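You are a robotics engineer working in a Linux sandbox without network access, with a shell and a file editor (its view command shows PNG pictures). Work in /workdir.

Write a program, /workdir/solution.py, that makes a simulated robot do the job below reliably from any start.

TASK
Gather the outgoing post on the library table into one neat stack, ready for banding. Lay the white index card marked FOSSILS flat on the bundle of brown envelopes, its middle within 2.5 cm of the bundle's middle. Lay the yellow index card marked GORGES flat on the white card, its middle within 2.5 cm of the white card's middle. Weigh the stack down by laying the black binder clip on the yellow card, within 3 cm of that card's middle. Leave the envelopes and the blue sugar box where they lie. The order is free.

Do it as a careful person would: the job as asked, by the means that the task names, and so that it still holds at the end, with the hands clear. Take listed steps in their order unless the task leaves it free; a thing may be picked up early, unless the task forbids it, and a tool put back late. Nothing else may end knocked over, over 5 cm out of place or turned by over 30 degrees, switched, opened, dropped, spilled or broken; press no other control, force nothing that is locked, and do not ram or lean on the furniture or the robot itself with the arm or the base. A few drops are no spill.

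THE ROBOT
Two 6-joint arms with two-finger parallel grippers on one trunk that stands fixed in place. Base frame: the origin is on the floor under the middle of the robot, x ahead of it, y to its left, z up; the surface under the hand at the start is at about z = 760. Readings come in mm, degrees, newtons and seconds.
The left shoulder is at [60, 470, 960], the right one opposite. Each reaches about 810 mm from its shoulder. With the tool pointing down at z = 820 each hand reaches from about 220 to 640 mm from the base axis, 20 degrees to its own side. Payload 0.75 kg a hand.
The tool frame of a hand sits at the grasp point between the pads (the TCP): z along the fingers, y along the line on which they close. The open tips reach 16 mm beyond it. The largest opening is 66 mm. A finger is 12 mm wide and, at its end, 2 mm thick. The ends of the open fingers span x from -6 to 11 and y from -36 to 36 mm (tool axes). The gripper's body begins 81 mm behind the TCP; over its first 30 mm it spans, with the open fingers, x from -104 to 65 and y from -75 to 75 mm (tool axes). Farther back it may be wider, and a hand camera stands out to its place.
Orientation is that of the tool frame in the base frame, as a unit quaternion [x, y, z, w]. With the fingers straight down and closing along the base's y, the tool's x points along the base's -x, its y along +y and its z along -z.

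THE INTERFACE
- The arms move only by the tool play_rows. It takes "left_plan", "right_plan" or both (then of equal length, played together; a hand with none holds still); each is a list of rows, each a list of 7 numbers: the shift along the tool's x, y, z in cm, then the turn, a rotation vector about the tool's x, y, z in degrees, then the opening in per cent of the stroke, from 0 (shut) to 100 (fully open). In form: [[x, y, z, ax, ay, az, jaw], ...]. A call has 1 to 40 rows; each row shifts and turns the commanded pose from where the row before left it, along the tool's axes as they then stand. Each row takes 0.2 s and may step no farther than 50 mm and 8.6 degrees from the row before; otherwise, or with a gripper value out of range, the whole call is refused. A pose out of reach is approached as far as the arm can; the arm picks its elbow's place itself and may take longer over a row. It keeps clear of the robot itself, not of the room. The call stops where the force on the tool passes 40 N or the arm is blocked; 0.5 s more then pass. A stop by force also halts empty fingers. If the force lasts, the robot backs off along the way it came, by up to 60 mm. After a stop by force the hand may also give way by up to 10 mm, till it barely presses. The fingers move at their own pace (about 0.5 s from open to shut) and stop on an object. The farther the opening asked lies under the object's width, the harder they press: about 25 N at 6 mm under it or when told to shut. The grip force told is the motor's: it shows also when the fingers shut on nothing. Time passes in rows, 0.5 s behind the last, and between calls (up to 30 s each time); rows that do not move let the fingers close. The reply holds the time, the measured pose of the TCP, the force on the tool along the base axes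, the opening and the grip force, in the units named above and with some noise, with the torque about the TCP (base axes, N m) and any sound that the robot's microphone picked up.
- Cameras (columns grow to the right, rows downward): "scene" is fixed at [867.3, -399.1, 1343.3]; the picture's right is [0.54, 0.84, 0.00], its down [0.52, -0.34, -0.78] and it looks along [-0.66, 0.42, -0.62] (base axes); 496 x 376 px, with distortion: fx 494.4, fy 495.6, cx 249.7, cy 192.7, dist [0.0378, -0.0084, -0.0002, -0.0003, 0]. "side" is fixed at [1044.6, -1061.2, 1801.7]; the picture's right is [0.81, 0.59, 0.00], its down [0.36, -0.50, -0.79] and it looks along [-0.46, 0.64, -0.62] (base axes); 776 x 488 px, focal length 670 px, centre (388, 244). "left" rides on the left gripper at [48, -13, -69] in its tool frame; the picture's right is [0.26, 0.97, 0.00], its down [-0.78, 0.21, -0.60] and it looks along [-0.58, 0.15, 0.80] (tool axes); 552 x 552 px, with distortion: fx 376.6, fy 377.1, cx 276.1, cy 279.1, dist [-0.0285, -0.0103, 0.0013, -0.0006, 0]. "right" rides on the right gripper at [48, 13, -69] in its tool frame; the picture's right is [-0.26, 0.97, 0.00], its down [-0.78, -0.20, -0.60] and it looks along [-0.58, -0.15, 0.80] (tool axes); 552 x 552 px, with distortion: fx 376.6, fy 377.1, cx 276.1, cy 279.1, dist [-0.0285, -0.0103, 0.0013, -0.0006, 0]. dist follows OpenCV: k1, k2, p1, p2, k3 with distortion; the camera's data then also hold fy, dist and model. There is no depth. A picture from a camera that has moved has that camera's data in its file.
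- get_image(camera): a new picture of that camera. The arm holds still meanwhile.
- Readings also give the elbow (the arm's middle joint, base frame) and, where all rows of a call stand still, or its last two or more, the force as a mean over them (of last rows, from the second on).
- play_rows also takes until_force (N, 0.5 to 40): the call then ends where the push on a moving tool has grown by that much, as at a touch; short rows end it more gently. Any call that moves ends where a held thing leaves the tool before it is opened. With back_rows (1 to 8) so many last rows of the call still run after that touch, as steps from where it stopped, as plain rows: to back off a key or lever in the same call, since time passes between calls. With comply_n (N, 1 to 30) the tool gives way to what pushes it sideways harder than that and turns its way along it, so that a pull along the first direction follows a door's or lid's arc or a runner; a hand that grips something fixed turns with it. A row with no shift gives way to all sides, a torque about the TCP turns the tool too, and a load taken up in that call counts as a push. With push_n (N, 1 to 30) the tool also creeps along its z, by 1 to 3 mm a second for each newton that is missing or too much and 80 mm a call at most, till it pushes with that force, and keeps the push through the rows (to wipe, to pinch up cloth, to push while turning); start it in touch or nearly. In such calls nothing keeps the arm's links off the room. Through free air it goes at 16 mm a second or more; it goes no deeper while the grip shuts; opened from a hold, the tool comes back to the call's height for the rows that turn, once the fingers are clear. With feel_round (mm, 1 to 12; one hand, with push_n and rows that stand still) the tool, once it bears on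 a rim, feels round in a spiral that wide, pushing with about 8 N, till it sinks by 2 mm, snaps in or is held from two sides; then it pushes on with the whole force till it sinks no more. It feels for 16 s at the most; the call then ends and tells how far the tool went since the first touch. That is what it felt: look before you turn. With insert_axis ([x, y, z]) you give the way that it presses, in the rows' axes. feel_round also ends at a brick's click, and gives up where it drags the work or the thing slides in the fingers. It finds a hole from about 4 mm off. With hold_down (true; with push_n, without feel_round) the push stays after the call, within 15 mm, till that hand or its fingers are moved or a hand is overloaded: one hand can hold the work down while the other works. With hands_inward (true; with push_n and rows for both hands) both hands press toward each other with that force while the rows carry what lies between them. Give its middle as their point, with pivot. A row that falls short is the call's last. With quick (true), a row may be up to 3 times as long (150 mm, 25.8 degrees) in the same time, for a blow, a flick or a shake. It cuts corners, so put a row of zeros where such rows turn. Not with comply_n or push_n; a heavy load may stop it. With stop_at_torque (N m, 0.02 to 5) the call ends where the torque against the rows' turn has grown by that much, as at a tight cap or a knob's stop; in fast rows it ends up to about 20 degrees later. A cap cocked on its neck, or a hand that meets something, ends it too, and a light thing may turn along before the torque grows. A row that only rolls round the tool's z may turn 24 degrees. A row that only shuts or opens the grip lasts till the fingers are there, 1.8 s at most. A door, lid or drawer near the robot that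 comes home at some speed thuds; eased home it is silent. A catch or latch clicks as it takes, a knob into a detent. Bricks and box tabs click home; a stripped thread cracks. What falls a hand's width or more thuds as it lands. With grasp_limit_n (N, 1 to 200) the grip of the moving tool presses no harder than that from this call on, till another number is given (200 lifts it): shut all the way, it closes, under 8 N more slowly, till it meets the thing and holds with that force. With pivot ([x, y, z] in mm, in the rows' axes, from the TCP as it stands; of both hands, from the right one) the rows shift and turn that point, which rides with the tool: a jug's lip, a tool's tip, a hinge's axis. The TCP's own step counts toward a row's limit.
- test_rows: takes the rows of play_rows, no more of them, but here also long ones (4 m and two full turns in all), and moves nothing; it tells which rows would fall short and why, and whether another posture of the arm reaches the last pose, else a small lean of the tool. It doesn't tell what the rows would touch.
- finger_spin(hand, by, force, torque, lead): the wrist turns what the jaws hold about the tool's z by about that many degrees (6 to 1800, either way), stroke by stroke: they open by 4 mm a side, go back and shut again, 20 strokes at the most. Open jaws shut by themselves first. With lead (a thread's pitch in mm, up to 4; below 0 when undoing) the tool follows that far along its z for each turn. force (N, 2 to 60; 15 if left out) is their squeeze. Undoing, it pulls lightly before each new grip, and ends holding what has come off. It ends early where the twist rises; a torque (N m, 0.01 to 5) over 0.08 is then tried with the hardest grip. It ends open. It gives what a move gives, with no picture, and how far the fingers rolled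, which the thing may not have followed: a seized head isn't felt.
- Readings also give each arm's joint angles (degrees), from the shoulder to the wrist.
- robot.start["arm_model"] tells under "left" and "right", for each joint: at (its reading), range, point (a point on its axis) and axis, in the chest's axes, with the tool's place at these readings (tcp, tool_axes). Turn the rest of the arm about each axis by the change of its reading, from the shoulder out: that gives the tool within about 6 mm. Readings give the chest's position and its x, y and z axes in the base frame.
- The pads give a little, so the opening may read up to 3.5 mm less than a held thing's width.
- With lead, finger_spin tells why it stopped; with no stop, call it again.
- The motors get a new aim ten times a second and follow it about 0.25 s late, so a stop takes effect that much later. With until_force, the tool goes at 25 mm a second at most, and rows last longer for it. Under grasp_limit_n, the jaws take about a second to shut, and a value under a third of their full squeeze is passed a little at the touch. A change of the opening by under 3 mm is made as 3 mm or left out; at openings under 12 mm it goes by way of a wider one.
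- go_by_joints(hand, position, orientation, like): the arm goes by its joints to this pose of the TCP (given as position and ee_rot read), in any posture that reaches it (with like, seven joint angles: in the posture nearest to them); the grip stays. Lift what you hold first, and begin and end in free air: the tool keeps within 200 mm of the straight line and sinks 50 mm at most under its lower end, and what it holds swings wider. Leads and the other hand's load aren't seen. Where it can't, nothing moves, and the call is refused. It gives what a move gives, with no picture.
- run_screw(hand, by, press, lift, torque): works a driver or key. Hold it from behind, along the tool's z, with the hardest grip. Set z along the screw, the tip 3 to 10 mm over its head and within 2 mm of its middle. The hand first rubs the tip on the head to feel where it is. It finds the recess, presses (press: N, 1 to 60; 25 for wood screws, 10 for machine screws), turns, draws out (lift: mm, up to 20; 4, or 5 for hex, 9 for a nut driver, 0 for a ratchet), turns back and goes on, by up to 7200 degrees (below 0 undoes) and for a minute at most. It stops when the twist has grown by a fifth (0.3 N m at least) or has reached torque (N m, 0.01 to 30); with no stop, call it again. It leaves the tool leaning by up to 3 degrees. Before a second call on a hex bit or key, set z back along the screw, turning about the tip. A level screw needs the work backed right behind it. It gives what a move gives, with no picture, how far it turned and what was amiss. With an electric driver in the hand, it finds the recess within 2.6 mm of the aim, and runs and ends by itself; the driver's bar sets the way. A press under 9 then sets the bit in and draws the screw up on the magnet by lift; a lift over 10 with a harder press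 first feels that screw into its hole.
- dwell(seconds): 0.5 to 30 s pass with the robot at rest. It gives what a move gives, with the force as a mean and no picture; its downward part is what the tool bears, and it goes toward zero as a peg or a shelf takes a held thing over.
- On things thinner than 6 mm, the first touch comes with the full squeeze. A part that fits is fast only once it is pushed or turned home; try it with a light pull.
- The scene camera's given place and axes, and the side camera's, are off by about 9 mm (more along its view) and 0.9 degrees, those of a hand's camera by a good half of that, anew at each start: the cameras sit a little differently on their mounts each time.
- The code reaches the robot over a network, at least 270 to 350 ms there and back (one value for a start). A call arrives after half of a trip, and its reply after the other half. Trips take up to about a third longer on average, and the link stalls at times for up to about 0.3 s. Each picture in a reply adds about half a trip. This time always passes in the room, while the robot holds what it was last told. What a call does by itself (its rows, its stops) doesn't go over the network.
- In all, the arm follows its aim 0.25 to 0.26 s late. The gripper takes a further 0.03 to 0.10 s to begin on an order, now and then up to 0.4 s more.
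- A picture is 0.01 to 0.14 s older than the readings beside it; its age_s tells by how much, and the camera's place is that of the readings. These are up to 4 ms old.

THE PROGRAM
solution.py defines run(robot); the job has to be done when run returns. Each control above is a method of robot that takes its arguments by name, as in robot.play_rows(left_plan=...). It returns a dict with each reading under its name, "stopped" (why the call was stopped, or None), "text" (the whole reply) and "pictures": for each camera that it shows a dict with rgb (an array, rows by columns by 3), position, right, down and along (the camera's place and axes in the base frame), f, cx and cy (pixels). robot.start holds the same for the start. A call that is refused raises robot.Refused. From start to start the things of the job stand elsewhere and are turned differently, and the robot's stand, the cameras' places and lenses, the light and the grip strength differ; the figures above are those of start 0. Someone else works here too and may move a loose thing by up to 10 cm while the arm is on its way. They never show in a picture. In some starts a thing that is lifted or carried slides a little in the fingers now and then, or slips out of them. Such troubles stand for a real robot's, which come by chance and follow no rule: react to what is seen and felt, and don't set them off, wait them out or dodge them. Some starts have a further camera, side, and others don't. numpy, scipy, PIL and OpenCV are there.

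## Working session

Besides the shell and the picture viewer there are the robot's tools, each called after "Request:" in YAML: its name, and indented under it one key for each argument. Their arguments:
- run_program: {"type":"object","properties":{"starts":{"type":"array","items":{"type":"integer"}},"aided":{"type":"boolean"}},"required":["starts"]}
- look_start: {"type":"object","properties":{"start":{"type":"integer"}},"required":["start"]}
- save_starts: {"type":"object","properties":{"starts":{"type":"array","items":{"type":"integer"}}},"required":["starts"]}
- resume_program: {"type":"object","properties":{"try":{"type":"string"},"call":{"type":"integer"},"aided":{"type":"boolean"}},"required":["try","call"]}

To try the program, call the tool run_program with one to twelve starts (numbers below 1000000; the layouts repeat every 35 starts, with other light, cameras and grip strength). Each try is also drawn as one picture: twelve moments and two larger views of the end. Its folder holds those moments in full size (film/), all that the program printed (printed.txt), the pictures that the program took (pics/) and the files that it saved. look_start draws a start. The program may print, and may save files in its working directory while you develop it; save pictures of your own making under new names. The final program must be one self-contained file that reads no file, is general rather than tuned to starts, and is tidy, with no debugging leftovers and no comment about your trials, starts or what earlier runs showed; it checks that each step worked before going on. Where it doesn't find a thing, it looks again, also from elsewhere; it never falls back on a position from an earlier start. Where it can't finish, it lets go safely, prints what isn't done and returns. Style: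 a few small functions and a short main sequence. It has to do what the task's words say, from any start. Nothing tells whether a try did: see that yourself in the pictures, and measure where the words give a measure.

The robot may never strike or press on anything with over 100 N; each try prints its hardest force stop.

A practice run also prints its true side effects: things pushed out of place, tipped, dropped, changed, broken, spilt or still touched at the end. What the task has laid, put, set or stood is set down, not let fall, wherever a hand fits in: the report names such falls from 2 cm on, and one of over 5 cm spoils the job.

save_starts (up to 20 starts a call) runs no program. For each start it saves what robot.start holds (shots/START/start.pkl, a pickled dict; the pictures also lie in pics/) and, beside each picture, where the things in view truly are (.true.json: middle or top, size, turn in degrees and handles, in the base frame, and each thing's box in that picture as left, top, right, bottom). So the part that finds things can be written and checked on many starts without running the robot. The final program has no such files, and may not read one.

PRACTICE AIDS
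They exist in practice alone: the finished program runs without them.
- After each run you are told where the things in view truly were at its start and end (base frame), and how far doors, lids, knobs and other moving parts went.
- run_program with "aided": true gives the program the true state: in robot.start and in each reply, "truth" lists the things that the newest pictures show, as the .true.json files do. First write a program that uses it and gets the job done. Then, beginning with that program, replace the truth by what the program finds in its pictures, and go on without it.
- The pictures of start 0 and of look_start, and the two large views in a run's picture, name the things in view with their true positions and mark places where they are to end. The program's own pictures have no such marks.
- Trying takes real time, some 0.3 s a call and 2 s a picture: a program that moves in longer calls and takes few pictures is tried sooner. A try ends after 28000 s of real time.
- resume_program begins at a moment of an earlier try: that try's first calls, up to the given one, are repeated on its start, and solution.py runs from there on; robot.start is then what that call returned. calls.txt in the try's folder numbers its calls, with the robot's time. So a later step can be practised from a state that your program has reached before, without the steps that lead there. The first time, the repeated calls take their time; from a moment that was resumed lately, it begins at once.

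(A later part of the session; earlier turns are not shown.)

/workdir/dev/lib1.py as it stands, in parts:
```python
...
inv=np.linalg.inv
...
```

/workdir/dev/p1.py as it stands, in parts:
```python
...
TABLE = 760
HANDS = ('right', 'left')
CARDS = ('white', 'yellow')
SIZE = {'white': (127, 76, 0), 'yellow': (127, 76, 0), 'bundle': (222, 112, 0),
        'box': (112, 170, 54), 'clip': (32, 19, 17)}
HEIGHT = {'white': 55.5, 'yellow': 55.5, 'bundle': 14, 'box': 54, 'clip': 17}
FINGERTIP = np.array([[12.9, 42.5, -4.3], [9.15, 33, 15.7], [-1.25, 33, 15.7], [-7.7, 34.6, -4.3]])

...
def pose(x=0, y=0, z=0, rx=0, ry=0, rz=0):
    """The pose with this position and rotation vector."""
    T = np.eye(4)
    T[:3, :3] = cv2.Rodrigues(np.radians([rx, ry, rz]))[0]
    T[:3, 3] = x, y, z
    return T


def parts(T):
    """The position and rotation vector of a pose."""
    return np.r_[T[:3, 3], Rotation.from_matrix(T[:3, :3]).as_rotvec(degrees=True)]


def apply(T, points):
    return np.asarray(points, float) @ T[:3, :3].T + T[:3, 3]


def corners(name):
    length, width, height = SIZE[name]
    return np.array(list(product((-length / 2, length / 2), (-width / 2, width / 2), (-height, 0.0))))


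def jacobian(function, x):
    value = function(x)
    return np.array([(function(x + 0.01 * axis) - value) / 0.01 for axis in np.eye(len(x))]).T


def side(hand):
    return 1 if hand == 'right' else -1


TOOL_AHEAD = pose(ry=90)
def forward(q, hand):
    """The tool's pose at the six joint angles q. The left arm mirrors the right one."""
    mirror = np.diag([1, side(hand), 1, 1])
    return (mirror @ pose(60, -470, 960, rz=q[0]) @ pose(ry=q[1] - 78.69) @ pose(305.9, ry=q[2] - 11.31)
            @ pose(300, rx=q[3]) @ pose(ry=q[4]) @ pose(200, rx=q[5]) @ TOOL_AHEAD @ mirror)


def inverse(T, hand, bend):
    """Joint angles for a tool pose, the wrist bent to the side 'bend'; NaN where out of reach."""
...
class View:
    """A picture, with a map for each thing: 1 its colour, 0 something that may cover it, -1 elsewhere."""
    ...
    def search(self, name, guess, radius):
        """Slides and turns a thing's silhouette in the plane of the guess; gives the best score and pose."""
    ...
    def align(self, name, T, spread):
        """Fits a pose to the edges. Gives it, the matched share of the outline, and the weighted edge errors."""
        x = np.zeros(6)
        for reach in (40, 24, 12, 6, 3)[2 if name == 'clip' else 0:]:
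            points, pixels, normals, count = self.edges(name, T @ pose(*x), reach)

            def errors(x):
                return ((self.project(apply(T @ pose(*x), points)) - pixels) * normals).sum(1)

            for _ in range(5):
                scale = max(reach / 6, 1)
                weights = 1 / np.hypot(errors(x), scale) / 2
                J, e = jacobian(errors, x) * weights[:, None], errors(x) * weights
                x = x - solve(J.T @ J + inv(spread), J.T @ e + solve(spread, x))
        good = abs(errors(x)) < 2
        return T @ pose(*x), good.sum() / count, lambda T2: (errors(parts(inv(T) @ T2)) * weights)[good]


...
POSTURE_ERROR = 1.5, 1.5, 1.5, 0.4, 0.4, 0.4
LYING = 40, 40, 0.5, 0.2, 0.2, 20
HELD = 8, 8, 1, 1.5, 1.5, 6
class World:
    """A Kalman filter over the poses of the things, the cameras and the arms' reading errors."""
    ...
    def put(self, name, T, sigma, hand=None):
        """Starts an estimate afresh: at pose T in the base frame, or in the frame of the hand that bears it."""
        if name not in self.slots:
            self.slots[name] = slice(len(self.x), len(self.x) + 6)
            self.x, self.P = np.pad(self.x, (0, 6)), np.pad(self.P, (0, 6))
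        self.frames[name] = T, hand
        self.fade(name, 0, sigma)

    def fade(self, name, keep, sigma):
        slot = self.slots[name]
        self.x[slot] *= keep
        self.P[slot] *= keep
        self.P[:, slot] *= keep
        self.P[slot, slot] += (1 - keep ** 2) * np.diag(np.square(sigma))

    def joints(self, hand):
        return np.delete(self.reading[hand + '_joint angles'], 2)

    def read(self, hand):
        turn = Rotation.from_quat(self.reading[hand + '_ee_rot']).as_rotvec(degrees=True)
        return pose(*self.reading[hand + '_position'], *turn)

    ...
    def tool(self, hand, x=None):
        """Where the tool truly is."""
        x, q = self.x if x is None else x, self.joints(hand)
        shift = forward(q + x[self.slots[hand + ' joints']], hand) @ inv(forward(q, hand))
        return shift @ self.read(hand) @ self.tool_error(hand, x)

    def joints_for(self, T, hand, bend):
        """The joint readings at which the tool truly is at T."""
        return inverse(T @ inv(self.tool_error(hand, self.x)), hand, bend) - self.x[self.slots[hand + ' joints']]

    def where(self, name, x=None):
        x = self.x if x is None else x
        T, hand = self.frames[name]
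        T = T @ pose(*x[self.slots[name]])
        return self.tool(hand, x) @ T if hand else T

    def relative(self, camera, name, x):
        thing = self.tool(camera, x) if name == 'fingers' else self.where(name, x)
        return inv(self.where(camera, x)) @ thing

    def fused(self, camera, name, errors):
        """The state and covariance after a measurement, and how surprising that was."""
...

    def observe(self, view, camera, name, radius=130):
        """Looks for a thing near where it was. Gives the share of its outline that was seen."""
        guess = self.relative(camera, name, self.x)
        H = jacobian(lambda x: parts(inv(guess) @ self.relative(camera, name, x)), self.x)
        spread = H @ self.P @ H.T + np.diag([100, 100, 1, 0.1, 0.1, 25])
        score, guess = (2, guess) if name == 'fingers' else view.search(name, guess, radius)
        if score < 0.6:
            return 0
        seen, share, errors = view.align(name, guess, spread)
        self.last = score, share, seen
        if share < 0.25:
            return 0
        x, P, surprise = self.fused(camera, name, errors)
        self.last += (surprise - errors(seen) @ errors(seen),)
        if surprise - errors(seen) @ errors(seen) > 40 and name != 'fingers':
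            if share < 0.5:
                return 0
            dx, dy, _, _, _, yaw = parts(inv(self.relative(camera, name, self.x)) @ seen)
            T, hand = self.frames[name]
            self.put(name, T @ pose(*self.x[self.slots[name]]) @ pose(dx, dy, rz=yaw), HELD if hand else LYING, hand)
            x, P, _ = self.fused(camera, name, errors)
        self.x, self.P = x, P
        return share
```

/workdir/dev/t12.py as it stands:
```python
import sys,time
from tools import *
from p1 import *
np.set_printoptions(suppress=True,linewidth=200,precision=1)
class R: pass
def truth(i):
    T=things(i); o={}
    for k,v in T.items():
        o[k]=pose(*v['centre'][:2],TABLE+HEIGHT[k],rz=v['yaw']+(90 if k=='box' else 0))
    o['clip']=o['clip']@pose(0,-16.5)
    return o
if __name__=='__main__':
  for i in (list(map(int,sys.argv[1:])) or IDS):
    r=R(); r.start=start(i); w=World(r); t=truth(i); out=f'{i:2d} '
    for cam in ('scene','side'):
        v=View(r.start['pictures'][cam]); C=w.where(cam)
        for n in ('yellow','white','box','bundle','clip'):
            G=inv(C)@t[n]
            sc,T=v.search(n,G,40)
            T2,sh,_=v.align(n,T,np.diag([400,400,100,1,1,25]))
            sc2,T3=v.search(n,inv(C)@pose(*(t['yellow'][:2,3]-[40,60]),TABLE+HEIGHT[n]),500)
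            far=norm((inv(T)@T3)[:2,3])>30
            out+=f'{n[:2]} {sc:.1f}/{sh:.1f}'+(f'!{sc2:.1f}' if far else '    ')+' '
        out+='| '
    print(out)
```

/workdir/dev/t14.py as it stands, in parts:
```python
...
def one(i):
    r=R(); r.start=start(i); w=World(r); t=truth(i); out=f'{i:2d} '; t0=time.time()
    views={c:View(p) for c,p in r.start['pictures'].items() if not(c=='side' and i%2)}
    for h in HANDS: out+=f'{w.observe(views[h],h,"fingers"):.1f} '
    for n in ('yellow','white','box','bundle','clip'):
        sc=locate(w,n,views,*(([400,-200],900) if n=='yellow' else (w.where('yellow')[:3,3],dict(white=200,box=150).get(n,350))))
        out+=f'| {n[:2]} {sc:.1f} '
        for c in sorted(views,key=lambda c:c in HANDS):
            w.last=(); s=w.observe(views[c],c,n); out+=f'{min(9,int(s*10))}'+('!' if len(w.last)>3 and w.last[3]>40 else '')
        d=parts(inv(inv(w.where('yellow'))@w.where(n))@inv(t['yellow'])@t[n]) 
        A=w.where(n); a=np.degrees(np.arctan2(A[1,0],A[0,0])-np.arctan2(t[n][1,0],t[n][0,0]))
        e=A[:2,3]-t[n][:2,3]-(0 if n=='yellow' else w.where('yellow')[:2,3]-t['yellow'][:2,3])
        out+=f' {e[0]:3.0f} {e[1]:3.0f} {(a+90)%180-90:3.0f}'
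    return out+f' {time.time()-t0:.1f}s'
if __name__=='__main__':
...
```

```bash
cd /workdir/dev; python3 - <<'E'
s=open('p1.py').read()
i=s.index("    def observe(self")
s=s[:i]+'''    def observe(self, view, camera, name, radius=130):
        """Looks for a thing near where it was. Gives the share of its outline that was seen."""
        guess = self.relative(camera, name, self.x)
        H = jacobian(lambda x: parts(inv(guess) @ self.relative(camera, name, x)), self.x)
        spread = H @ self.P @ H.T + np.diag([100, 100, 1, 0.1, 0.1, 25])
        eye = inv(guess)[:3, 3]
        if name != 'fingers':
            score, guess = view.search(name, guess, radius)
            if score < 0.7 or eye[2] < 0.2 * norm(eye):
                return 0
        seen, share, errors = view.align(name, guess, spread)
        if share < 0.25:
            return 0
        x, P, surprise = self.fused(camera, name, errors)
        if surprise - errors(seen) @ errors(seen) > 40 and name != 'fingers':
            if share < 0.5 or score < 1:
                return 0
            dx, dy, _, _, _, yaw = parts(inv(self.relative(camera, name, self.x)) @ seen)
            T, hand = self.frames[name]
            self.put(name, T @ pose(*self.x[self.slots[name]]) @ pose(dx, dy, rz=yaw), HELD if hand else LYING, hand)
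            x, P, _ = self.fused(camera, name, errors)
        self.x, self.P = x, P
        return share

    def views(self, cameras):
        return {camera: View(self.robot.get_image(camera=camera)['pictures'][camera]) for camera in cameras}

    def look(self, views, names):
        """Updates these things from the views. Gives those that were seen."""
        return {name for camera, view in views.items() for name in names
                if name in self.frames and self.observe(view, camera, name)}

    def locate(self, views, name, centre, radius, height=None):
        """Searches all the views for a thing that lies flat within a radius; tells whether it was found."""
        guess = pose(*centre[:2], TABLE + (height or HEIGHT[name]))
        found = [(*view.search(name, inv(self.where(camera)) @ guess, radius), camera) for camera, view in views.items()]
        score, T, camera = max(found, key=lambda candidate: candidate[0])
        if score < (0.7 if name == 'box' else 1.1):
            return False
        self.put(name, self.where(camera) @ T, LYING)
        return bool(self.look({camera: views[camera], **views}, [name])) or name == 'box'

    def update(self, reading):
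        """Takes new readings. What was learnt about one posture holds less for another."""
        before = {hand: self.joints(hand) for hand in HANDS}
        self.reading = reading
        for hand in HANDS:
            self.fade(hand + ' posture', np.exp(-norm(self.joints(hand) - before[hand]) / 60), POSTURE_ERROR)
'''
s=s.replace("weights = 1 / np.hypot(errors(x), scale) / 2","weights = 1 / np.hypot(errors(x), scale) / EDGE_NOISE.get(name, 2)")
s=s.replace("FINGERTIP =","EDGE_NOISE = {'box': 8, 'clip': 5}\nFINGERTIP =")
open('p1.py','w').write(s)
E
cat > p2.py <<'E'


# ---------------------------------------------------------------- room and reach

JOINT_RANGE = np.array([[-170, -99, 12, -168, -99, -168], [170, 66, 168, 168, 120, 168]])
PAD = pose(4, 0, 15.7)
STROKE = 0.66


def lattice(low, high):
    return np.array(list(product(*(np.linspace(a, b, int((b - a) / 18) + 2) for a, b in zip(low, high)))))


GRIPPER_BODY = np.vstack([lattice((-25, -75, -111), (25, 75, -81)), lattice((-104, -23, -128), (-55, 23, -81)),
                          lattice((40, -30, -111), (65, 30, -65)), lattice((-30, -30, -230), (30, 30, -111))])
FINGER = np.vstack([np.linspace((tip_x, tip_y, 16), (root_x, root_y, -70), 12)
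                    for (tip_x, root_x), (tip_y, root_y) in product([(-2, -25), (4, 0), (10, 25)], [(0, 0), (3, 30)])])


def obstacles(world):
    """Blocks to keep off, as (pose of the top's middle, length, width). The table's far side counts as cluttered."""
    blocks = [(pose(z=TABLE), 1e4, 1e4), (pose(z=834), 360, 1150)]
    blocks += [(world.where(name), *SIZE[name][:2]) for name in ('box', 'bundle') if name in world.frames]
    if len(blocks) == 4:
        box = facing(world.where('box'))
        beyond = max(0, (inv(box) @ world.where('bundle'))[0, 3])
        blocks += [(box @ pose(beyond + 1090, 0, 50), 2000, 1e4), (box @ pose(beyond + 1330, 0, 400), 2000, 1e4)]
    return blocks


def facing(T):
    """The same rectangle, with its x pointing away from the robot."""
    return T if T[:2, 0] @ (T[:2, 3] - [60, np.clip(T[1, 3], -470, 470)]) > 0 else T @ pose(rz=180)


def clearance(blocks, T, jaw, load=np.zeros((0, 3))):
    """How far the gripper at pose T, and the points of its load, stay from the blocks."""
    finger = FINGER + [0, jaw * STROKE / 2, 0]
    points = apply(T, np.vstack([GRIPPER_BODY, finger, finger * [1, -1, 1], load]))
    margin = 6 * (np.arange(len(points)) < len(GRIPPER_BODY))
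    least = np.inf
    for top, length, width in blocks:
        local = apply(inv(top), points)
        outside = np.c_[abs(local[:, :2]) - [length / 2, width / 2], local[:, 2]]
        least = min(least, (norm(np.maximum(outside, 0), axis=1) + np.minimum(outside.max(1), 0) - margin).min())
    return least


def pointing(heading, pitch=0, roll=0):
    """The tool turned to a heading, pitched down from level and rolled."""
    return pose(rz=heading) @ pose(ry=pitch) @ TOOL_AHEAD @ pose(rz=roll)


def between(A, B, mm, degrees):
    step = parts(inv(A) @ B)
    count = int(np.ceil(max(norm(step[:3]) / mm, norm(step[3:]) / degrees, 1)))
    return [A @ pose(*step * k / count) for k in range(1, count + 1)]


# ---------------------------------------------------------------- arms

class Stuck(Exception):
    """A step could not be done."""


class Arm:
    def __init__(self, world, hand):
        self.world, self.hand, self.aim, self.jaw = world, hand, world.read(hand), 100

    def now(self):
        return self.world.tool(self.hand)

    def gap(self):
        return self.world.reading[self.hand + '_finger_gap']

    def posture(self, steps, margin=2):
        """The wrist's bend with which the arm can follow (pose, jaw) steps clear of the room, or None."""
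        for bend in (-1, 1) if abs(steps[0][0][2, 1]) > 0.7 else (1,):
            q = np.array([self.world.joints_for(T, self.hand, bend) for T, _ in steps])
            if ((q > JOINT_RANGE[0]) & (q < JOINT_RANGE[1])).all() and (abs(q[:, 4]) > 14).all() \
                    and np.ptp(q, axis=0).max() < 90:
                blocks = obstacles(self.world)
                return bend if all(clearance(blocks, T, jaw) > margin for T, jaw in steps) else None
        return None

    def lag(self, lag, q, motion):
        """Friction and weight leave each joint behind its aim by an amount that depends on the way it last went."""
        rising = np.minimum(lag, [-0.1, 0.4, -0.1, -0.1, -0.2, -0.1])
        falling = np.maximum(lag, [0.1, max(1.5 + 0.026 * q[1], 0.6), 0.6, 0.1, 0.3, 0.1])
        return np.where(motion > 0.12, rising, np.where(motion < -0.12, falling, lag))

    def move(self, steps, mm=30, wait=0):
        """Goes straight through (pose, jaw) steps, at most mm a row."""
        bend = np.sign(self.world.joints(self.hand)[4])
        at, turned = self.now(), inverse(self.world.read(self.hand), self.hand, bend)
        lag, rows = np.nan_to_num(turned - inverse(self.aim, self.hand, bend)), []
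        for goal, jaw in steps:
            path = between(at, goal, mm, 6)
            for at, self.jaw in zip(path, np.linspace(self.jaw, jaw, len(path) + 1)[1:]):
                q = self.world.joints_for(at, self.hand, bend)
                if np.isnan(q).any():
                    continue
                lag, turned = self.lag(lag, q, q - turned), np.where(abs(q - turned) > 0.12, q, turned)
                for aim in between(self.aim, forward(q - lag, self.hand), 48, 8.4):
                    rows.append([*(parts(inv(self.aim) @ aim) / [10, 10, 10, 1, 1, 1]).tolist(), float(self.jaw)])
                    self.aim = aim
        self.play(rows + [[0] * 6 + [float(self.jaw)]] * wait)

    def play(self, rows):
        for first in range(0, len(rows), 40):
            self.world.update(self.world.robot.play_rows(**{self.hand + '_plan': rows[first:first + 40]}))
            if self.world.reading['stopped']:
                self.aim = self.world.read(self.hand)
                return

    def reach(self, goal, jaw=None, mm=15):
        """Goes to a pose in free air and takes out what the joints lag."""
        for _ in range(3):
            self.move([(goal, self.jaw if jaw is None else jaw)], mm)
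            if norm(parts(inv(goal) @ self.now()) * [1, 1, 1, 2, 2, 2]) < 2.5:
                break

    def grip(self, jaw):
        self.jaw = jaw
        self.play([[0] * 6 + [jaw]] * 2)

    def travel(self, goal, bend, load=np.zeros((0, 3))):
        """Rises as far as needed, swings by the joints to above the goal, and comes down to it."""
        blocks, start = obstacles(self.world), self.now()
        routes = []
        for rise, over in sorted(product(range(0, 241, 40), repeat=2), key=sum):
            a = self.world.joints_for(pose(z=rise) @ start, self.hand, np.sign(self.world.joints(self.hand)[4]))
            b = self.world.joints_for(pose(z=over) @ goal, self.hand, bend)
            if all(((q > JOINT_RANGE[0] - 4) & (q < JOINT_RANGE[1] + 4)).all() for q in (a, b)):
                offset = self.world.x[self.world.slots[self.hand + ' joints']]
                room = min(clearance(blocks, forward(q + offset, self.hand), self.jaw, load) for q in np.linspace(a, b, 14))
                routes.append((room, rise, over, b))
                if room > 35:
                    break
        room, rise, over, q = max(routes, key=lambda route: route[0], default=(0, 0, 0, None))
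        if room < 10:
            raise Stuck(f'the {self.hand} arm has no free way')
        if rise:
            self.move([(pose(z=rise) @ start, self.jaw)])
        self.aim = forward(q - self.lag(np.zeros(6), q, q - self.world.joints(self.hand)), self.hand)
        self.world.update(self.world.robot.go_by_joints(
            hand=self.hand, position=self.aim[:3, 3].tolist(), like=np.insert(q, 2, 0).tolist(),
            orientation=Rotation.from_matrix(self.aim[:3, :3]).as_quat().tolist()))
        if over:
            self.move([(goal, self.jaw)])

    def watch(self, target):
        """Stands aside, with the hand's camera on the target."""
        spot = np.array([300, -400 * side(self.hand), 1080])
        x, y, z = target[:3] - spot
        goal = pose(*spot) @ pointing(np.degrees(np.arctan2(y, x)), np.degrees(np.arctan2(-z, np.hypot(x, y))) + 18)
        if norm(parts(inv(goal) @ self.now())) > 60:
            self.travel(goal, 1)
E
cat > p3.py <<'E'


# ---------------------------------------------------------------- cards

GRIP_DEPTH = 11


def up(z, T):
    return pose(z=z) @ T


def card_grip(hand, skew):
    """The shut tool in a card's frame, holding the card's near end by its faces."""
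    return pose(GRIP_DEPTH - 63.5, 0, -0.75) @ pointing(side(hand) * skew, 0, side(hand) * 90) @ inv(PAD)


def under_card(card, grip, rise, tilt, jaw):
    """The step at which the lower fingertip props a card up by 'rise' degrees about its far edge."""
    tip = pose(63.5, ry=rise) @ pose(-63.5) @ grip @ PAD
    turn = pose(ry=tilt) @ grip
    turn[:3, 3] = tip[:3, 3]
    return card @ turn @ inv(PAD) @ pose(y=np.sign(grip[2, 1]) * jaw * STROKE / 2), jaw


def scoop_steps(card, grip):
    """Ready, under the overhang, then closing while the near end is raised."""
    under = under_card(card, grip, -7, 22, 100)
    ready = up(-8, under[0] @ pose(z=-45)), 100
    return [ready, under] + [under_card(card, grip, rise, 22, jaw) for rise, jaw in ((0, 90), (11, 55), (22, 16))]


def lay_steps(card, grip):
    """The far edge down, the near end lowered on the opening jaws, then the finger drawn out."""
    steps = [under_card(card, grip, *step) for step in ((30, 30, 0), (30, 30, 15), (18, 34, 55), (5.5, 38, 100))]
    return steps + [(pose(*-30 * card[:3, 0]) @ steps[-1][0], 100)]


def lay_pose(world, name, base, turn):
    return world.where(base) @ pose(z=2, rz=turn)


def plan_lay(arm, name, base, grip, turns):
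    for turn in turns:
        steps = lay_steps(lay_pose(arm.world, name, base, turn), grip)
        bend = arm.posture(steps + [(up(50, steps[0][0]), 0)], 4)
        if bend:
            return turn, bend
    return None


def plan_card(arms, name, base):
    """The arm and the grip with which a card can be taken and then laid most squarely on its base."""
    options = product(arms, range(20, 61, 5), range(-90, 90, 5))
    for arm, skew, askew in sorted(options, key=lambda o: abs(o[2]) + abs(o[1] - 39) / 3 + 12 * (o[0].hand == 'left')):
        grip = card_grip(arm.hand, skew)
        if plan_lay(arm, name, base, grip, (askew, askew + 180)):
            steps = scoop_steps(facing(arm.world.where(name)), grip)
            bend = arm.posture(steps + [(up(60, steps[0][0]), 100), (up(40, steps[-1][0]), 0)], -4)
            if bend:
                return arm, grip, bend
    raise Stuck(f'no arm can take the {name} card and lay it')


def take_card(world, arms, name, base):
    """Scoops a card off the box by its overhanging end. Gives the arm that holds it, or None."""
    arm, grip, bend = plan_card(arms, name, base)
    other(arms, arm).watch(world.where('bundle')[:3, 3])
    planned = facing(world.where(name))
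    arm.travel(up(60, scoop_steps(planned, grip)[0][0]), bend)
    for height in (0, None):
        if name not in world.look(world.views([arm.hand]), ['bundle', 'box', *CARDS][::-1]):
            return None
        card = facing(world.where(name))
        if norm(parts(inv(planned) @ card)) > 25:
            return None
        steps = scoop_steps(card, grip)
        if height == 0:
            arm.reach(steps[0][0])
    arm.reach(steps[1][0], mm=8)
    arm.move(steps[2:], 8)
    arm.grip(0)
    arm.move([(up(40, arm.now()), 0)], 10)
    if arm.gap() < 1:
        arm.grip(100)
        return None
    world.put(name, inv(grip), HELD, arm.hand)
    return arm


def lay_card(world, arms, arm, name, base):
    """Carries the held card over its base and lays it there."""
    cameras = world.fixed + [other(arms, arm).hand]
    turns = sorted(range(-180, 180, 5), key=lambda turn: abs((turn + 90) % 180 - 90))
    turn, bend = plan_lay(arm, name, base, inv(world.where(name)) @ arm.now(), turns)

    def steps():
        return lay_steps(lay_pose(world, name, base, turn), inv(world.where(name)) @ arm.now())

    arm.travel(up(50, steps()[0][0]), bend, apply(inv(arm.now()) @ world.where(name), corners(name)))
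    for height in (15, 0):
        world.look(world.views(cameras), dict.fromkeys(['bundle', base, name]))
        arm.reach(up(height, steps()[0][0]), mm=10)
    way = steps()
    arm.grip(15)
    arm.move(way[2:4], 7)
    arm.move(way[4:], 6)
    world.put(name, lay_pose(world, name, base, turn), LYING)
    arm.move([(up(70, arm.now()), 100)], 20)
    world.look(world.views([arm.hand, 'scene']), dict.fromkeys(['bundle', name, base]))


# ---------------------------------------------------------------- clip

def clip_grip(flip, lean, rock):
    """The tool in the clip's frame: across the body's ends, leaning about the closing line and rocked across it."""
    return pose(z=-12, rz=flip) @ pose(ry=rock) @ pose(rx=lean) @ pointing(90, 90) @ inv(PAD)


def approach(T, jaw):
    return [(T @ pose(z=-75), jaw), (T @ pose(z=-30), jaw), (T, jaw)]


def plan_set(arm, grip, target):
    for turn in sorted(range(-180, 180, 15), key=abs):
        place = target @ pose(rz=turn)
        if arm.posture(approach(place @ grip, 70), 0):
            return place
    return None


def plan_clip(arms, target):
    world = arms[0].world
    options = product(arms, (0, 180), range(-45, 46, 15), (0, -10, 10), (100, 75))
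    for arm, flip, lean, rock, jaw in sorted(options, key=lambda o: abs(o[2]) + 4 * abs(o[3]) - o[4] + 20 * (o[0].hand == 'left')):
        grip = clip_grip(flip, lean, rock)
        if arm.posture(approach(world.where('clip') @ grip, jaw), 0) and plan_set(arm, clip_grip(flip, lean, 0), target):
            return arm, grip, clip_grip(flip, lean, 0), jaw
    raise Stuck('no arm can take the clip and set it down')


def move_clip(world, arms):
    target = world.where('yellow') @ pose(z=17)
    arm, grip, held, jaw = plan_clip(arms, target)
    other(arms, arm).watch(world.where('bundle')[:3, 3])
    planned = world.where('clip')
    arm.travel(approach(planned @ grip, jaw)[0][0], 1)
    for step in (1, 2):
        world.fade('clip', 1, LYING)
        if 'clip' not in world.look(world.views([arm.hand]), ['bundle', 'box', 'clip']):
            return
        if norm(parts(inv(planned) @ world.where('clip'))) > 20:
            return
        arm.reach(*approach(world.where('clip') @ grip, jaw)[step], mm=10)
    arm.grip(0)
    arm.move([(up(70, arm.now()), 0)], 15)
    if not 26 < arm.gap() < 36:
        arm.grip(100)
        return
    place = plan_set(arm, held, target)
    turn = inv(target) @ place
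    arm.travel(approach(place @ held, 0)[0][0], 1)
    world.look(world.views(['scene', arm.hand]), ['bundle', 'yellow'])
    place = world.where('yellow') @ pose(z=17) @ turn
    arm.reach(up(12, place @ held))
    arm.move([(up(-2, place @ held), 0)], 5)
    arm.grip(70)
    arm.move([(arm.now() @ pose(z=-40), 70), (arm.now() @ pose(z=-100), 100)], 15)
    world.put('clip', place, LYING)
    world.look(world.views([arm.hand, 'scene']), ['bundle', 'yellow', 'clip'])


# ---------------------------------------------------------------- the job

def other(arms, arm):
    return arms[1 - arms.index(arm)]


def offset(world, name, base):
    return norm((world.where(name) - world.where(base))[:2, 3])


def run(robot):
    world = World(robot)
    arms = [Arm(world, hand) for hand in HANDS]
    views = {camera: View(picture) for camera, picture in robot.start['pictures'].items()}
    for hand in HANDS:
        world.observe(views[hand], hand, 'fingers')
    world.locate(views, 'yellow', (400, -200), 900)
    for name, radius in (('white', 200), ('bundle', 450), ('box', 120)):
        world.locate(views, name, world.where('yellow')[:3, 3], radius)
    for name, base in (('white', 'bundle'), ('yellow', 'white')):
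        for _ in range(3):
            arm = take_card(world, arms, name, base)
            if arm:
                lay_card(world, arms, arm, name, base)
                break
            world.look(world.views(world.fixed), ['bundle', 'box', *CARDS])
    views = world.views(world.fixed + list(HANDS))
    world.locate(views, 'box', world.where('box')[:3, 3], 120)
    world.locate(views, 'clip', (facing(world.where('box')) @ pose(-130, -50))[:3, 3], 250)
    for _ in range(3):
        move_clip(world, arms)
        if offset(world, 'clip', 'yellow') < 30:
            break
E
cat > t15.py <<'E'
import sys,time
from tools import *
exec(open('p1.py').read()+open('p2.py').read()+open('p3.py').read())
np.set_printoptions(suppress=True,linewidth=200,precision=1)
from t12 import truth,R
for i in (list(map(int,sys.argv[1:])) or range(35)):
    r=R(); r.start=start(i); w=World(r); t=truth(i); t0=time.time()
    for k,T in t.items(): w.put(k,T,LYING)
    arms=[Arm(w,h) for h in HANDS]; out=f'{i:2d} '
    turns = sorted(range(-180, 180, 5), key=lambda turn: abs((turn + 90) % 180 - 90))
    try:
        for n,b in (('white','bundle'),('yellow','white')):
            a,g,bend=plan_card(arms,n,b); turn,b2=plan_lay(a,n,b,g,turns)
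            st=lay_steps(lay_pose(w,n,b,turn),g); T=st[0][0]
            out+=f'{a.hand[0]} skew {np.degrees(np.arctan2(g[1,2],g[0,2])):.0f} b{bend} turn {turn} b{b2} head {np.degrees(np.arctan2(T[1,2],T[0,2])):.0f} q{np.round(w.joints_for(T,a.hand,b2)).astype(int)} | '
            w.put(n,lay_pose(w,n,b,turn),LYING)
        a,g,h,j=plan_clip(arms,w.where('yellow')@pose(z=17)); out+=f'{a.hand[0]} z{g[:3,2]} {j} {clearance(obstacles(w)[1:],w.where("clip")@g,j):.0f}'
    except Stuck as e: out+=str(e)
    print(out,f'{time.time()-t0:.1f}s')
E
export OMP_NUM_THREADS=1 OPENBLAS_NUM_THREADS=1; python3 t15.py
```

```text
Traceback (most recent call last):
  File "/workdir/dev/t15.py", line 17, in <module>
    a,g,h,j=plan_clip(arms,w.where('yellow')@pose(z=17)); out+=f'{a.hand[0]} z{g[:3,2]} {j} {clearance(obstacles(w)[1:],w.where("clip")@g,j):.0f}'
            ~~~~~~~~~^^^^^^^^^^^^^^^^^^^^^^^^^^^^^^^^^^^
  File "<string>", line 621, in plan_clip
ValueError: The truth value of an array with more than one element is ambiguous. Use a.any() or a.all()
```

```bash
cd /workdir/dev; sed -i 's/and plan_set(arm, clip_grip(flip, lean, 0), target):/and plan_set(arm, clip_grip(flip, lean, 0), target) is not None:/' p3.py; export OMP_NUM_THREADS=1 OPENBLAS_NUM_THREADS=1; python3 t15.py
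```

```text
 0 r skew 40 b-1 turn -180 b-1 head -44 q[ 67  46  89 120 -88  69] | r skew 40 b-1 turn 0 b-1 head -44 q[ 67  46  89 120 -88  69] | r z[ 0.  0. -1.] 100 28 0.0s
 1 r skew 40 b-1 turn 0 b-1 head 30 q[ 52  25 141  25 -55 104] | r skew 40 b-1 turn 0 b-1 head 30 q[ 52  25 141  25 -54 104] | r z[ 0.  0. -1.] 100 37 0.0s
 2 l skew -45 b-1 turn 0 b-1 head -57 q[ 68  43  98  20 -31  99] | l skew -45 b-1 turn 0 b-1 head -57 q[ 68  43  98  20 -31  99] | r z[ 0.  0. -1.] 100 15 0.2s
 3 r skew 55 b-1 turn -175 b-1 head -39 q[ 64  60  62 111 -92  61] | r skew 55 b-1 turn 0 b-1 head -39 q[ 64  60  63 111 -92  60] | r z[-0. -0. -1.] 100 0 0.1s
 4 r skew 25 b-1 turn 0 b1 head 163 q[ 23  56  64  38 112 -40] | r skew 25 b-1 turn 0 b1 head 163 q[ 23  56  64  38 112 -40] | l z[-0.  -0.7 -0.7] 100 21 0.1s
 5 r skew 40 b-1 turn -180 b-1 head 52 q[ 43  24 146 -10 -57 112] | r skew 40 b-1 turn 0 b-1 head 52 q[ 43  23 146 -10 -57 112] | r z[ 0.  0. -1.] 100 44 0.0s
 6 r skew 40 b-1 turn -180 b1 head -69 q[  62   57   65  -47  109 -112] | r skew 40 b-1 turn -180 b-1 head 111 q[   6   34  115 -114  -78  141] | r z[ 0.  0. -1.] 100 28 0.0s
 7 l skew -40 b-1 turn 0 b1 head -109 q[49 53 73 87 53 -9] | l skew -40 b-1 turn 0 b1 head -109 q[49 53 73 87 53 -8] | r z[ 0.  0. -1.] 100 15 0.2s
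 8 l skew -50 b-1 turn 0 b-1 head -70 q[ 65  43  99  -9 -34 120] | l skew -40 b-1 turn -5 b-1 head -65 q[ 67  41  99   3 -28 108] | r z[ 0.  0. -1.] 100 33 0.2s
 9 r skew 40 b-1 turn 0 b-1 head 29 q[ -70   44   92 -112  -80  154] | r skew 40 b-1 turn 0 b-1 head 29 q[ -70   44   92 -112  -80  154] | r z[ 0.  0. -1.] 100 129 0.0s
10 r skew 40 b-1 turn -180 b-1 head 62 q[ 32  24 145 -33 -58 117] | r skew 40 b-1 turn 0 b-1 head 62 q[ 32  24 145 -33 -58 117] | r z[ 0.  -0.3 -1. ] 100 25 0.0s
11 r skew 40 b-1 turn -180 b-1 head 99 q[ 19  31 124 -91 -66 138] | r skew 40 b-1 turn 0 b-1 head 99 q[ 19  31 124 -92 -66 138] | r z[ 0.  0. -1.] 100 20 0.0s
12 l skew -40 b-1 turn -180 b-1 head -77 q[ 61  38 107 -27 -34 127] | l skew -40 b-1 turn 0 b-1 head -77 q[ 61  38 107 -27 -34 127] | r z[ 0.  0. -1.] 100 6 0.1s
13 r skew 55 b-1 turn -175 b-1 head 72 q[ 24  29 150 -48 -73 116] | r skew 55 b-1 turn 0 b-1 head 72 q[ 24  28 150 -48 -72 117] | no arm can take the clip and set it down 0.2s
14 r skew 40 b-1 turn 0 b-1 head 49 q[ 22  26 138 -31 -54 119] | r skew 40 b-1 turn 0 b-1 head 49 q[ 22  26 138 -32 -53 119] | r z[ 0.  0. -1.] 100 7 0.0s
15 r skew 40 b-1 turn 0 b-1 head 6 q[ 62  32 120  69 -55  83] | r skew 40 b-1 turn 0 b-1 head 6 q[ 62  32 120  70 -54  82] | r z[ 0.  0. -1.] 100 6 0.0s
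16 r skew 40 b-1 turn -180 b-1 head 15 q[ 63  27 134  56 -56  94] | r skew 40 b-1 turn 0 b-1 head 15 q[ 63  27 134  56 -55  93] | r z[ 0.   0.3 -1. ] 100 59 0.0s
17 r skew 50 b-1 turn 5 b-1 head -40 q[ 70  60  61 116 -96  60] | r skew 50 b-1 turn 0 b-1 head -40 q[ 70  60  61 116 -96  60] | l z[-0.  -0.5 -0.9] 100 33 0.1s
18 r skew 55 b-1 turn -180 b-1 head 71 q[ 43  30 140 -30 -65 120] | r skew 50 b-1 turn 5 b-1 head 71 q[ 42  28 141 -32 -61 120] | r z[ 0.  0. -1.] 100 19 0.1s
19 r skew 50 b-1 turn -135 b-1 head 63 q[ 42  28 145 -22 -64 117] | r skew 50 b-1 turn 0 b-1 head 63 q[ 42  27 145 -22 -63 117] | r z[ 0.  0. -1.] 100 27 0.6s
20 r skew 40 b-1 turn -180 b-1 head 45 q[ 40  25 143  -6 -55 112] | r skew 40 b-1 turn 0 b-1 head 45 q[ 40  24 143  -6 -55 112] | r z[ 0.  0. -1.] 100 24 0.0s
21 r skew 40 b-1 turn 0 b-1 head 99 q[ 25  28 131 -84 -64 132] | r skew 40 b-1 turn 0 b-1 head 99 q[ 25  28 131 -84 -64 133] | l z[ 0.   0.3 -1. ] 75 0 0.1s
22 r skew 35 b-1 turn -20 b-1 head 86 q[ 15  35 111 -89 -60 146] | r skew 35 b-1 turn 0 b-1 head 86 q[ 15  35 111 -89 -60 146] | r z[ 0.  0. -1.] 100 28 0.2s
23 l skew -50 b-1 turn 165 b-1 head -83 q[ 64  47  89 -35 -32 139] | l skew -40 b-1 turn -5 b-1 head -78 q[ 66  45  90 -27 -25 131] | r z[ 0.  -0.3 -1. ] 100 18 0.4s
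24 r skew 40 b-1 turn -180 b-1 head 81 q[ 27  25 143 -59 -61 122] | r skew 40 b-1 turn 0 b-1 head 81 q[ 27  24 143 -59 -60 122] | r z[ 0.  0. -1.] 100 22 0.0s
25 r skew 55 b-1 turn 165 b-1 head 103 q[ 12  33 128 -96 -74 135] | r skew 55 b-1 turn 0 b-1 head 103 q[ 12  33 128 -96 -74 135] | r z[ 0.  0. -1.] 100 8 0.3s
26 r skew 40 b-1 turn 0 b-1 head 5 q[ 52  31 123  59 -52  86] | r skew 40 b-1 turn 0 b-1 head 5 q[ 52  31 123  59 -51  86] | r z[ 0.  0. -1.] 100 33 0.0s
27 r skew 40 b-1 turn -180 b-1 head 127 q[  15   39  105 -120  -84  144] | r skew 40 b-1 turn 0 b-1 head 127 q[  15   38  105 -120  -84  144] | r z[ 0.  0. -1.] 100 22 0.0s
28 l skew -25 b-1 turn 175 b1 head -79 q[ 64  45  87 135  19 -40] | l skew -25 b-1 turn 0 b1 head -79 q[ 64  45  87 135  19 -40] | r z[ 0.  0. -1.] 100 6 0.3s
29 r skew 40 b-1 turn 0 b-1 head 37 q[ 46  24 145  10 -56 108] | r skew 40 b-1 turn 0 b-1 head 37 q[ 46  24 145  10 -56 108] | r z[ 0.  0. -1.] 100 27 0.0s
30 r skew 40 b-1 turn -180 b-1 head 35 q[ 41  24 146   7 -58 109] | r skew 40 b-1 turn 0 b-1 head 35 q[ 41  23 147   7 -57 109] | r z[ 0.  0. -1.] 100 54 0.0s
31 r skew 50 b-1 turn 5 b-1 head 76 q[ 38  28 142 -40 -63 121] | r skew 50 b-1 turn 0 b-1 head 76 q[ 38  28 142 -41 -63 121] | r z[ 0.  0. -1.] 100 22 0.1s
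32 r skew 25 b-1 turn 0 b1 head 166 q[ 29  60  55  41 114 -34] | r skew 25 b-1 turn 0 b1 head 166 q[ 29  60  55  41 114 -34] | l z[-0.  -0.5 -0.9] 100 25 0.1s
33 r skew 40 b-1 turn 0 b-1 head 59 q[ 19  26 140 -45 -57 122] | r skew 40 b-1 turn 0 b-1 head 59 q[ 19  25 140 -46 -56 122] | r z[ 0.  0. -1.] 100 37 0.0s
34 r skew 40 b-1 turn -180 b-1 head 3 q[ 53  30 127  61 -54  89] | r skew 40 b-1 turn 0 b-1 head 3 q[ 53  29 127  61 -54  88] | no arm can take the clip and set it down 0.2s
```

```bash
cd /workdir/dev; python3 - <<'E'
s=open('p2.py').read()
s=s.replace("margin = 6 * (np","margin = 10 * (np")
s=s.replace('''def obstacles(world):
''','''def obstacles(world, but=None):
''')
s=s.replace('''    return blocks


def facing''','''    return blocks + [(world.where(name), *SIZE[name][:2]) for name in CARDS if name != but and world.lies(name, 'box')]


def facing''')
s=s.replace("def posture(self, steps, margin=2):","def posture(self, steps, margin=2, but=None):").replace("blocks = obstacles(self.world)\n","blocks = obstacles(self.world, but)\n")
s=s.replace("room > 35","room > 28").replace("if room < 10:","if room < 5:")
open('p2.py','w').write(s)
s=open('p1.py').read()
s=s.replace('''    def relative(self''','''    def lies(self, name, base):
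        """Whether a thing rests on top of another."""
        if name not in self.frames or base not in self.frames or self.frames[name][1]:
            return False
        x, y, z = (inv(self.where(base)) @ self.where(name))[:3, 3]
        return abs(x) < SIZE[base][0] / 2 and abs(y) < SIZE[base][1] / 2 and -3 < z < 25

    def relative(self''')
open('p1.py','w').write(s)
s=open('p3.py').read()
s=s.replace("(up(40, steps[-1][0]), 0)], -4)","(up(40, steps[-1][0]), 0)], -4, name)").replace("0)], 4)","0)], 2, name)")
s=s.replace("(0, -10, 10), (100, 75))","(0, -8, 8, -14, 14), (100, 75, 64))")
s=s.replace("return pose(z=-12, rz=flip)","return pose(z=-12 + abs(rock) / 6, rz=flip)")
open('p3.py','w').write(s)
E
cat > dbg.py <<'E'


# ---------------------------------------------------------------- DEBUG
import pickle, time
np.set_printoptions(suppress=True, linewidth=220, precision=1)
LOG=[]; TRUTH={}; W=[]
def _yaw(T): return np.degrees(np.arctan2(T[1,0],T[0,0]))
def _f(T): return '(%.0f,%.0f,%.0f;%.0f)'%(*T[:3,3],_yaw(T))
class Spy:
    def __init__(s,robot): s.r=robot; s.start=robot.start; s.Refused=robot.Refused; s.seen={}; s.note(robot.start); LOG.append(('start',{},robot.start))
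    def note(s,r):
        for th in r.get('truth') or []:
            if th['name'] in('index card','binder clip','bundle of envelopes','sugar box'):
                k=(th['name'],tuple(np.round(np.array(th['centre'])/2)),round(th['yaw']/2))
                if k not in s.seen:
                    s.seen[k]=1; print('      TRUE',th['name'],np.array(th['centre']).astype(int),int(th['yaw']),'tilt',th.get('tilt'))
    def __getattr__(s,n):
        def f(**kw):
            r=getattr(s.r,n)(**kw); LOG.append((n,kw,r)); s.note(r)
            if r.get('stopped'): print('   STOPPED',len(LOG)-1,r['stopped'])
            for line in r.get('text','').splitlines():
                if not line.startswith(('left_','right_','time_s','chest')) and n!='get_image' and line.strip(): print('   TEXT',len(LOG)-1,line[:160])
            return r
        return f
_observe=World.observe
def observe(s,view,camera,name,*a,**k):
    before=None if name=='fingers' else s.where(name); fr=s.frames.get(name); sh=_observe(s,view,camera,name,*a,**k)
    OBS.append(f'{camera[:2]}.{name[:2]}{min(9,int(sh*10))}'+('!' if s.frames.get(name) is not fr else ''))
    return sh
OBS=[]; World.observe=observe
_look=World.look
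def look(s,views,names):
    b={h:s.tool(h) for h in HANDS}; OBS.clear(); r=_look(s,views,names)
    print(f'  look#{len(LOG)-1}',' '.join(OBS),'|',' '.join(n[:2]+_f(s.where(n)) for n in names if n in s.frames),'| dTCP',*[h[0]+str((s.tool(h)-b[h])[:3,3]) for h in HANDS if norm((s.tool(h)-b[h])[:3,3])>1.5])
    return r
World.look=look
def _wrap(cls,name,fmt):
    g=getattr(cls,name)
    def f(s,*a,**k):
        r=g(s,*a,**k); print(f'  {name}#{len(LOG)-1}',s.hand,fmt(s,*a)); return r
    setattr(cls,name,f)
_e=lambda s,G,*a:f'{s.now()[:3,3]} err{parts(inv(pose(*G[:3,3]))@s.now()@inv(G)@pose(*G[:3,3]))} q{s.world.joints(s.hand).astype(int)}'
_wrap(Arm,'travel',_e); _wrap(Arm,'reach',_e); _wrap(Arm,'grip',lambda s,j:f'{j} gap {s.gap()} at {s.now()[:3,3]}')
_run=run
def run(robot):
    try: _run(Spy(robot))
    finally: pickle.dump(LOG,open('log.pkl','wb')); print('cpu',round(time.process_time()))
E
cat > mk.sh <<'E'
cd /workdir/dev; cat p1.py p2.py p3.py > main.py; if [ "$1" = final ]; then cp main.py ../solution.py; else cat main.py dbg.py > ../solution.py; fi; wc -l main.py
E
sh mk.sh; export OMP_NUM_THREADS=1 OPENBLAS_NUM_THREADS=1; python3 t15.py | cut -d'|' -f1,3
```

```text
696 main.py
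 0 r skew 35 b-1 turn -180 b-1 head -49 q[ 66  47  84 124 -91  66] | r z[ 0.  0. -1.] 100 24 0.0s
 1 r skew 35 b-1 turn 0 b-1 head 25 q[ 56  24 139  36 -52  98] | r z[ 0.  0. -1.] 100 37 0.0s
 2 r skew 35 b-1 turn 25 b-1 head 56 q[ 47  23 143 -10 -52 111] | r z[ 0.  0. -1.] 100 15 0.4s
 3 r skew 35 b-1 turn -160 b-1 head -44 q[ 64  59  59 120 -93  51] | r z[-0. -0. -1.] 100 0 0.2s
 4 r skew 30 b-1 turn -5 b1 head 164 q[ 22  56  64  38 113 -38] | r z[ 0.1  0.  -1. ] 100 11 0.1s
 5 l skew -55 b-1 turn -180 b-1 head -51 q[ 71  51  82  39 -32  87] | r z[ 0.  0. -1.] 100 44 0.3s
 6 r skew 35 b-1 turn 0 b-1 head 106 q[   6   32  119 -111  -74  138] | r z[ 0.  0. -1.] 100 24 0.0s
 7 l skew -40 b-1 turn 0 b1 head -109 q[49 53 73 87 53 -9] | r z[ 0.  0. -1.] 100 15 0.2s
 8 l skew -50 b-1 turn 0 b-1 head -70 q[ 65  43  99  -9 -34 120] | r z[ 0.  0. -1.] 100 33 0.3s
 9 r skew 35 b-1 turn 0 b-1 head 24 q[ -70   41   97 -109  -75  151] | r z[ 0.  0. -1.] 100 125 0.0s
10 r skew 35 b-1 turn -180 b-1 head 57 q[ 36  22 146 -23 -55 113] | r z[ 0.  -0.3 -1. ] 100 25 0.0s
11 r skew 35 b-1 turn -180 b-1 head 94 q[ 20  28 128 -86 -62 134] | r z[ 0.  0. -1.] 100 18 0.0s
12 l skew -30 b-1 turn 175 b-1 head -72 q[ 63  36 107 -16 -29 117] | r z[ 0.  0. -1.] 100 2 0.3s
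13 r skew 35 b-1 turn -160 b-1 head 67 q[ 26  21 152 -43 -61 113] | r z[ 0.2  0.  -1. ] 75 1 0.4s
14 r skew 35 b-1 turn 0 b-1 head 44 q[ 26  24 139 -22 -50 115] | r z[ 0.  0. -1.] 100 7 0.0s
15 r skew 35 b-1 turn 0 b-1 head 1 q[ 63  33 117  79 -55  75] | r z[ 0.  0. -1.] 100 2 0.0s
16 r skew 35 b-1 turn -180 b-1 head 10 q[ 64  27 130  65 -55  86] | r z[ 0.   0.3 -1. ] 100 55 0.0s
17 r skew 35 b-1 turn 15 b1 head -45 q[  69   60   56  -57   98 -127] | l z[-0.  -0.5 -0.9] 100 29 0.2s
18 r skew 35 b-1 turn -165 b-1 head 66 q[ 45  24 142 -24 -52 115] | r z[ 0.  0. -1.] 100 19 0.2s
19 no arm can take the white card and lay it 1.5s
20 r skew 35 b-1 turn -180 b-1 head 40 q[ 44  23 143   4 -52 107] | r z[ 0.  0. -1.] 100 20 0.0s
21 r skew 35 b-1 turn 0 b-1 head 94 q[ 26  26 135 -77 -60 129] | l z[ 0.   0.3 -1. ] 75 0 0.1s
22 r skew 35 b-1 turn -20 b-1 head 86 q[ 15  35 111 -89 -60 146] | r z[ 0.  0. -1.] 100 24 0.2s
23 r skew 35 b-1 turn -125 b-1 head 80 q[ 21  22 149 -62 -61 117] | r z[ 0.  -0.3 -1. ] 100 18 0.8s
24 r skew 35 b-1 turn -180 b-1 head 76 q[ 30  23 146 -50 -58 118] | r z[ 0.  0. -1.] 100 18 0.0s
25 no arm can take the white card and lay it 1.4s
26 r skew 35 b-1 turn 0 b-1 head -0 q[ 53  32 119  69 -52  79] | r z[ 0.  0. -1.] 100 29 0.0s
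27 r skew 35 b-1 turn -180 b-1 head 122 q[  15   36  110 -118  -79  142] | r z[ 0.  0. -1.] 100 18 0.0s
28 r skew 20 b-1 turn -30 b-1 head 127 q[  15   35  107 -124  -80  136] | r z[ 0.  0. -1.] 100 6 0.5s
29 r skew 35 b-1 turn 0 b-1 head 32 q[ 50  23 144  20 -53 103] | r z[ 0.  0. -1.] 100 23 0.0s
30 r skew 35 b-1 turn -180 b-1 head 30 q[ 45  23 146  17 -54 104] | r z[ 0.  0. -1.] 100 50 0.0s
31 r skew 35 b-1 turn 15 b-1 head 71 q[ 41  23 144 -34 -55 116] | r z[ 0.  0. -1.] 100 18 0.2s
32 r skew 25 b-1 turn 0 b1 head 166 q[ 29  60  55  41 114 -34] | r z[ 0.1  0.  -1. ] 100 33 0.1s
33 r skew 35 b-1 turn 0 b-1 head 54 q[ 23  24 141 -36 -53 118] | r z[ 0.  0. -1.] 100 37 0.0s
34 r skew 35 b-1 turn -180 b-1 head -2 q[ 55  30 124  71 -54  81] | r z[ 0.1 -0.3 -1. ] 75 28 0.2s
```

Request:
run_program:
  starts: [1]
  aided: true

```text
start 1: the program ran to its end; ended at 102 s after 73 calls; force stops 0; side effects: none; picture: runs/009_start1/film.png
truly, at the start (base frame, mm): index card middle [470.0, 155.0, 815.0], turned 0.0 degrees; bundle of envelopes middle [422.0, -175.0, 767.0], turned -14.0 degrees; index card middle [470.0, 65.0, 815.0], turned 0.0 degrees; binder clip middle [346.0, 29.0, 768.0], turned -139.0 degrees; sugar box middle [483.0, 120.0, 787.0], turned -90.0 degrees; eraser middle [580.0, 340.0, 766.0], turned -90.0 degrees
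truly, at the end (base frame, mm): index card middle [430.0, -181.0, 775.0], turned -10.0 degrees; bundle of envelopes middle [422.0, -175.0, 767.0], turned -14.0 degrees; index card middle [439.0, -182.0, 778.0], turned -10.0 degrees; binder clip middle [436.0, -198.0, 787.0], turned 170.0 degrees; mug middle [640.0, -410.0, 807.0], turned -70.0 degrees; sugar box middle [483.0, 120.0, 787.0], turned -90.0 degrees; kitchen scale tare button middle [744.0, -115.0, 779.0], slid to -0.0 (shut 0.0, open 2.0); milk jug middle [800.0, -260.0, 810.0], turned 90.0 degrees; teaspoon middle [540.0, -520.0, 767.0], turned -85.0 degrees; eraser middle [580.0, 340.0, 766.0], turned -90.0 degrees; kettle switch middle [767.0, -431.0, 798.0], turned to 0.0 degrees (shut 0.0, open 14.0); kitchen scale middle [830.0, -60.0, 769.0], turned -90.0 degrees
truly, parts that move: kitchen scale tare button slides from 0 (shut) to 2 (open) mm: -0 at the start, -0 to -0 on the way, -0 at the end; kettle switch turns from 0 (shut) to 14 (open) degrees: 0 at the start, 0 to 0 on the way, 0 at the end
s allow a turn about the tool's z of: [60.0, -290.0]
   TEXT 49 right joints allow a turn about the tool's z of: [60.0, -280.0]
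  look#51 ri.bu7 ri.ye8 ri.wh0 sc.bu9 sc.ye9 sc.wh2 | bu(423,-174,772;-14) ye(441,-180,779;-10) wh(431,-180,776;-10) | dTCP
  look#55 sc.bo6 si.bo5 ri.bo0 le.bo0 | bo(481,121,814;-1) | dTCP
  look#55 si.cl8 sc.cl9 ri.cl0 le.cl6 | cl(335,41,777;42) | dTCP
  travel#56 right [332.2  43.5 850.8] err[ 0.1 -0.9 -4.8 -0.4 -0.1 -0.3] q[ 61  56  39   1  86 -67]
  look#57 ri.bu0 ri.bo0 ri.cl7 | bu(424,-174,772;-14) bo(480,122,814;-1) cl(336,42,777;41) | dTCP r[-2.9  1.5 -0.4]
   TEXT 58 right joints allow a turn about the tool's z of: [240.0, -110.0]
  reach#58 right [332.6  44.7 810.4] err[-0.5 -0.  -0.2  0.1 -0.1  0.4] q[ 60  58  42   1  80 -66]
  look#59 ri.bu0 ri.bo0 ri.cl6 | bu(424,-173,772;-14) bo(481,123,814;-1) cl(336,42,777;41) | dTCP
   TEXT 60 right joints allow a turn about the tool's z of: [240.0, -100.0]
   TEXT 61 right joints allow a turn about the tool's z of: [240.0, -100.0]
   TEXT 62 right joints allow a turn about the tool's z of: [240.0, -100.0]
  reach#62 right [333.5  45.3 781.8] err[-0.2 -0.2  1.2  0.1 -0.1  0.1] q[ 60  61  42   1  78 -66]
      TRUE binder clip [347  31 770] -140 tilt 0
   TEXT 63 right joints allow a turn about the tool's z of: [240.0, -100.0]
  grip#63 right 0 gap 31.0 at [333.6  47.2 784.7]
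      TRUE binder clip [346  29 839] -140 tilt 0
   TEXT 64 right joints allow a turn about the tool's z of: [240.0, -100.0]
      TRUE binder clip [ 434 -199  859] 170 tilt 0
  travel#65 right [ 440.5 -175.8  871.7] err[-0.4  0.1 -2.7 -0.3  0.5  0.4] q[ 36  31  81   1  70 -40]
  look#67 sc.bu7 sc.ye7 ri.bu0 ri.ye7 | bu(425,-172,772;-14) ye(442,-178,779;-9) | dTCP r[ 1.5 -0.6  0.4]
      TRUE binder clip [ 435 -197  799] 171 tilt 1
   TEXT 68 right joints allow a turn about the tool's z of: [210.0, -130.0]
  reach#68 right [ 442.3 -174.9  813.1] err[-0.5 -0.8  1.7  0.3 -0.1  0.2] q[ 36  36  84   1  61 -41]
      TRUE index card [ 440 -181  778] -10 tilt 0
      TRUE binder clip [ 437 -198  787] 170 tilt 1
   TEXT 69 right joints allow a turn about the tool's z of: [210.0, -130.0]
   TEXT 70 right joints allow a turn about the tool's z of: [210.0, -130.0]
  grip#70 right 70 gap 46.0 at [ 442.2 -175.7  795. ]
   TEXT 71 right joints allow a turn about the tool's z of: [210.0, -130.0]
  look#73 ri.bu0 ri.ye9 ri.cl7 sc.bu7 sc.ye7 sc.cl7 | bu(425,-172,772;-14) ye(442,-178,779;-9) cl(442,-180,796;-8) | dTCP
cpu 12
```

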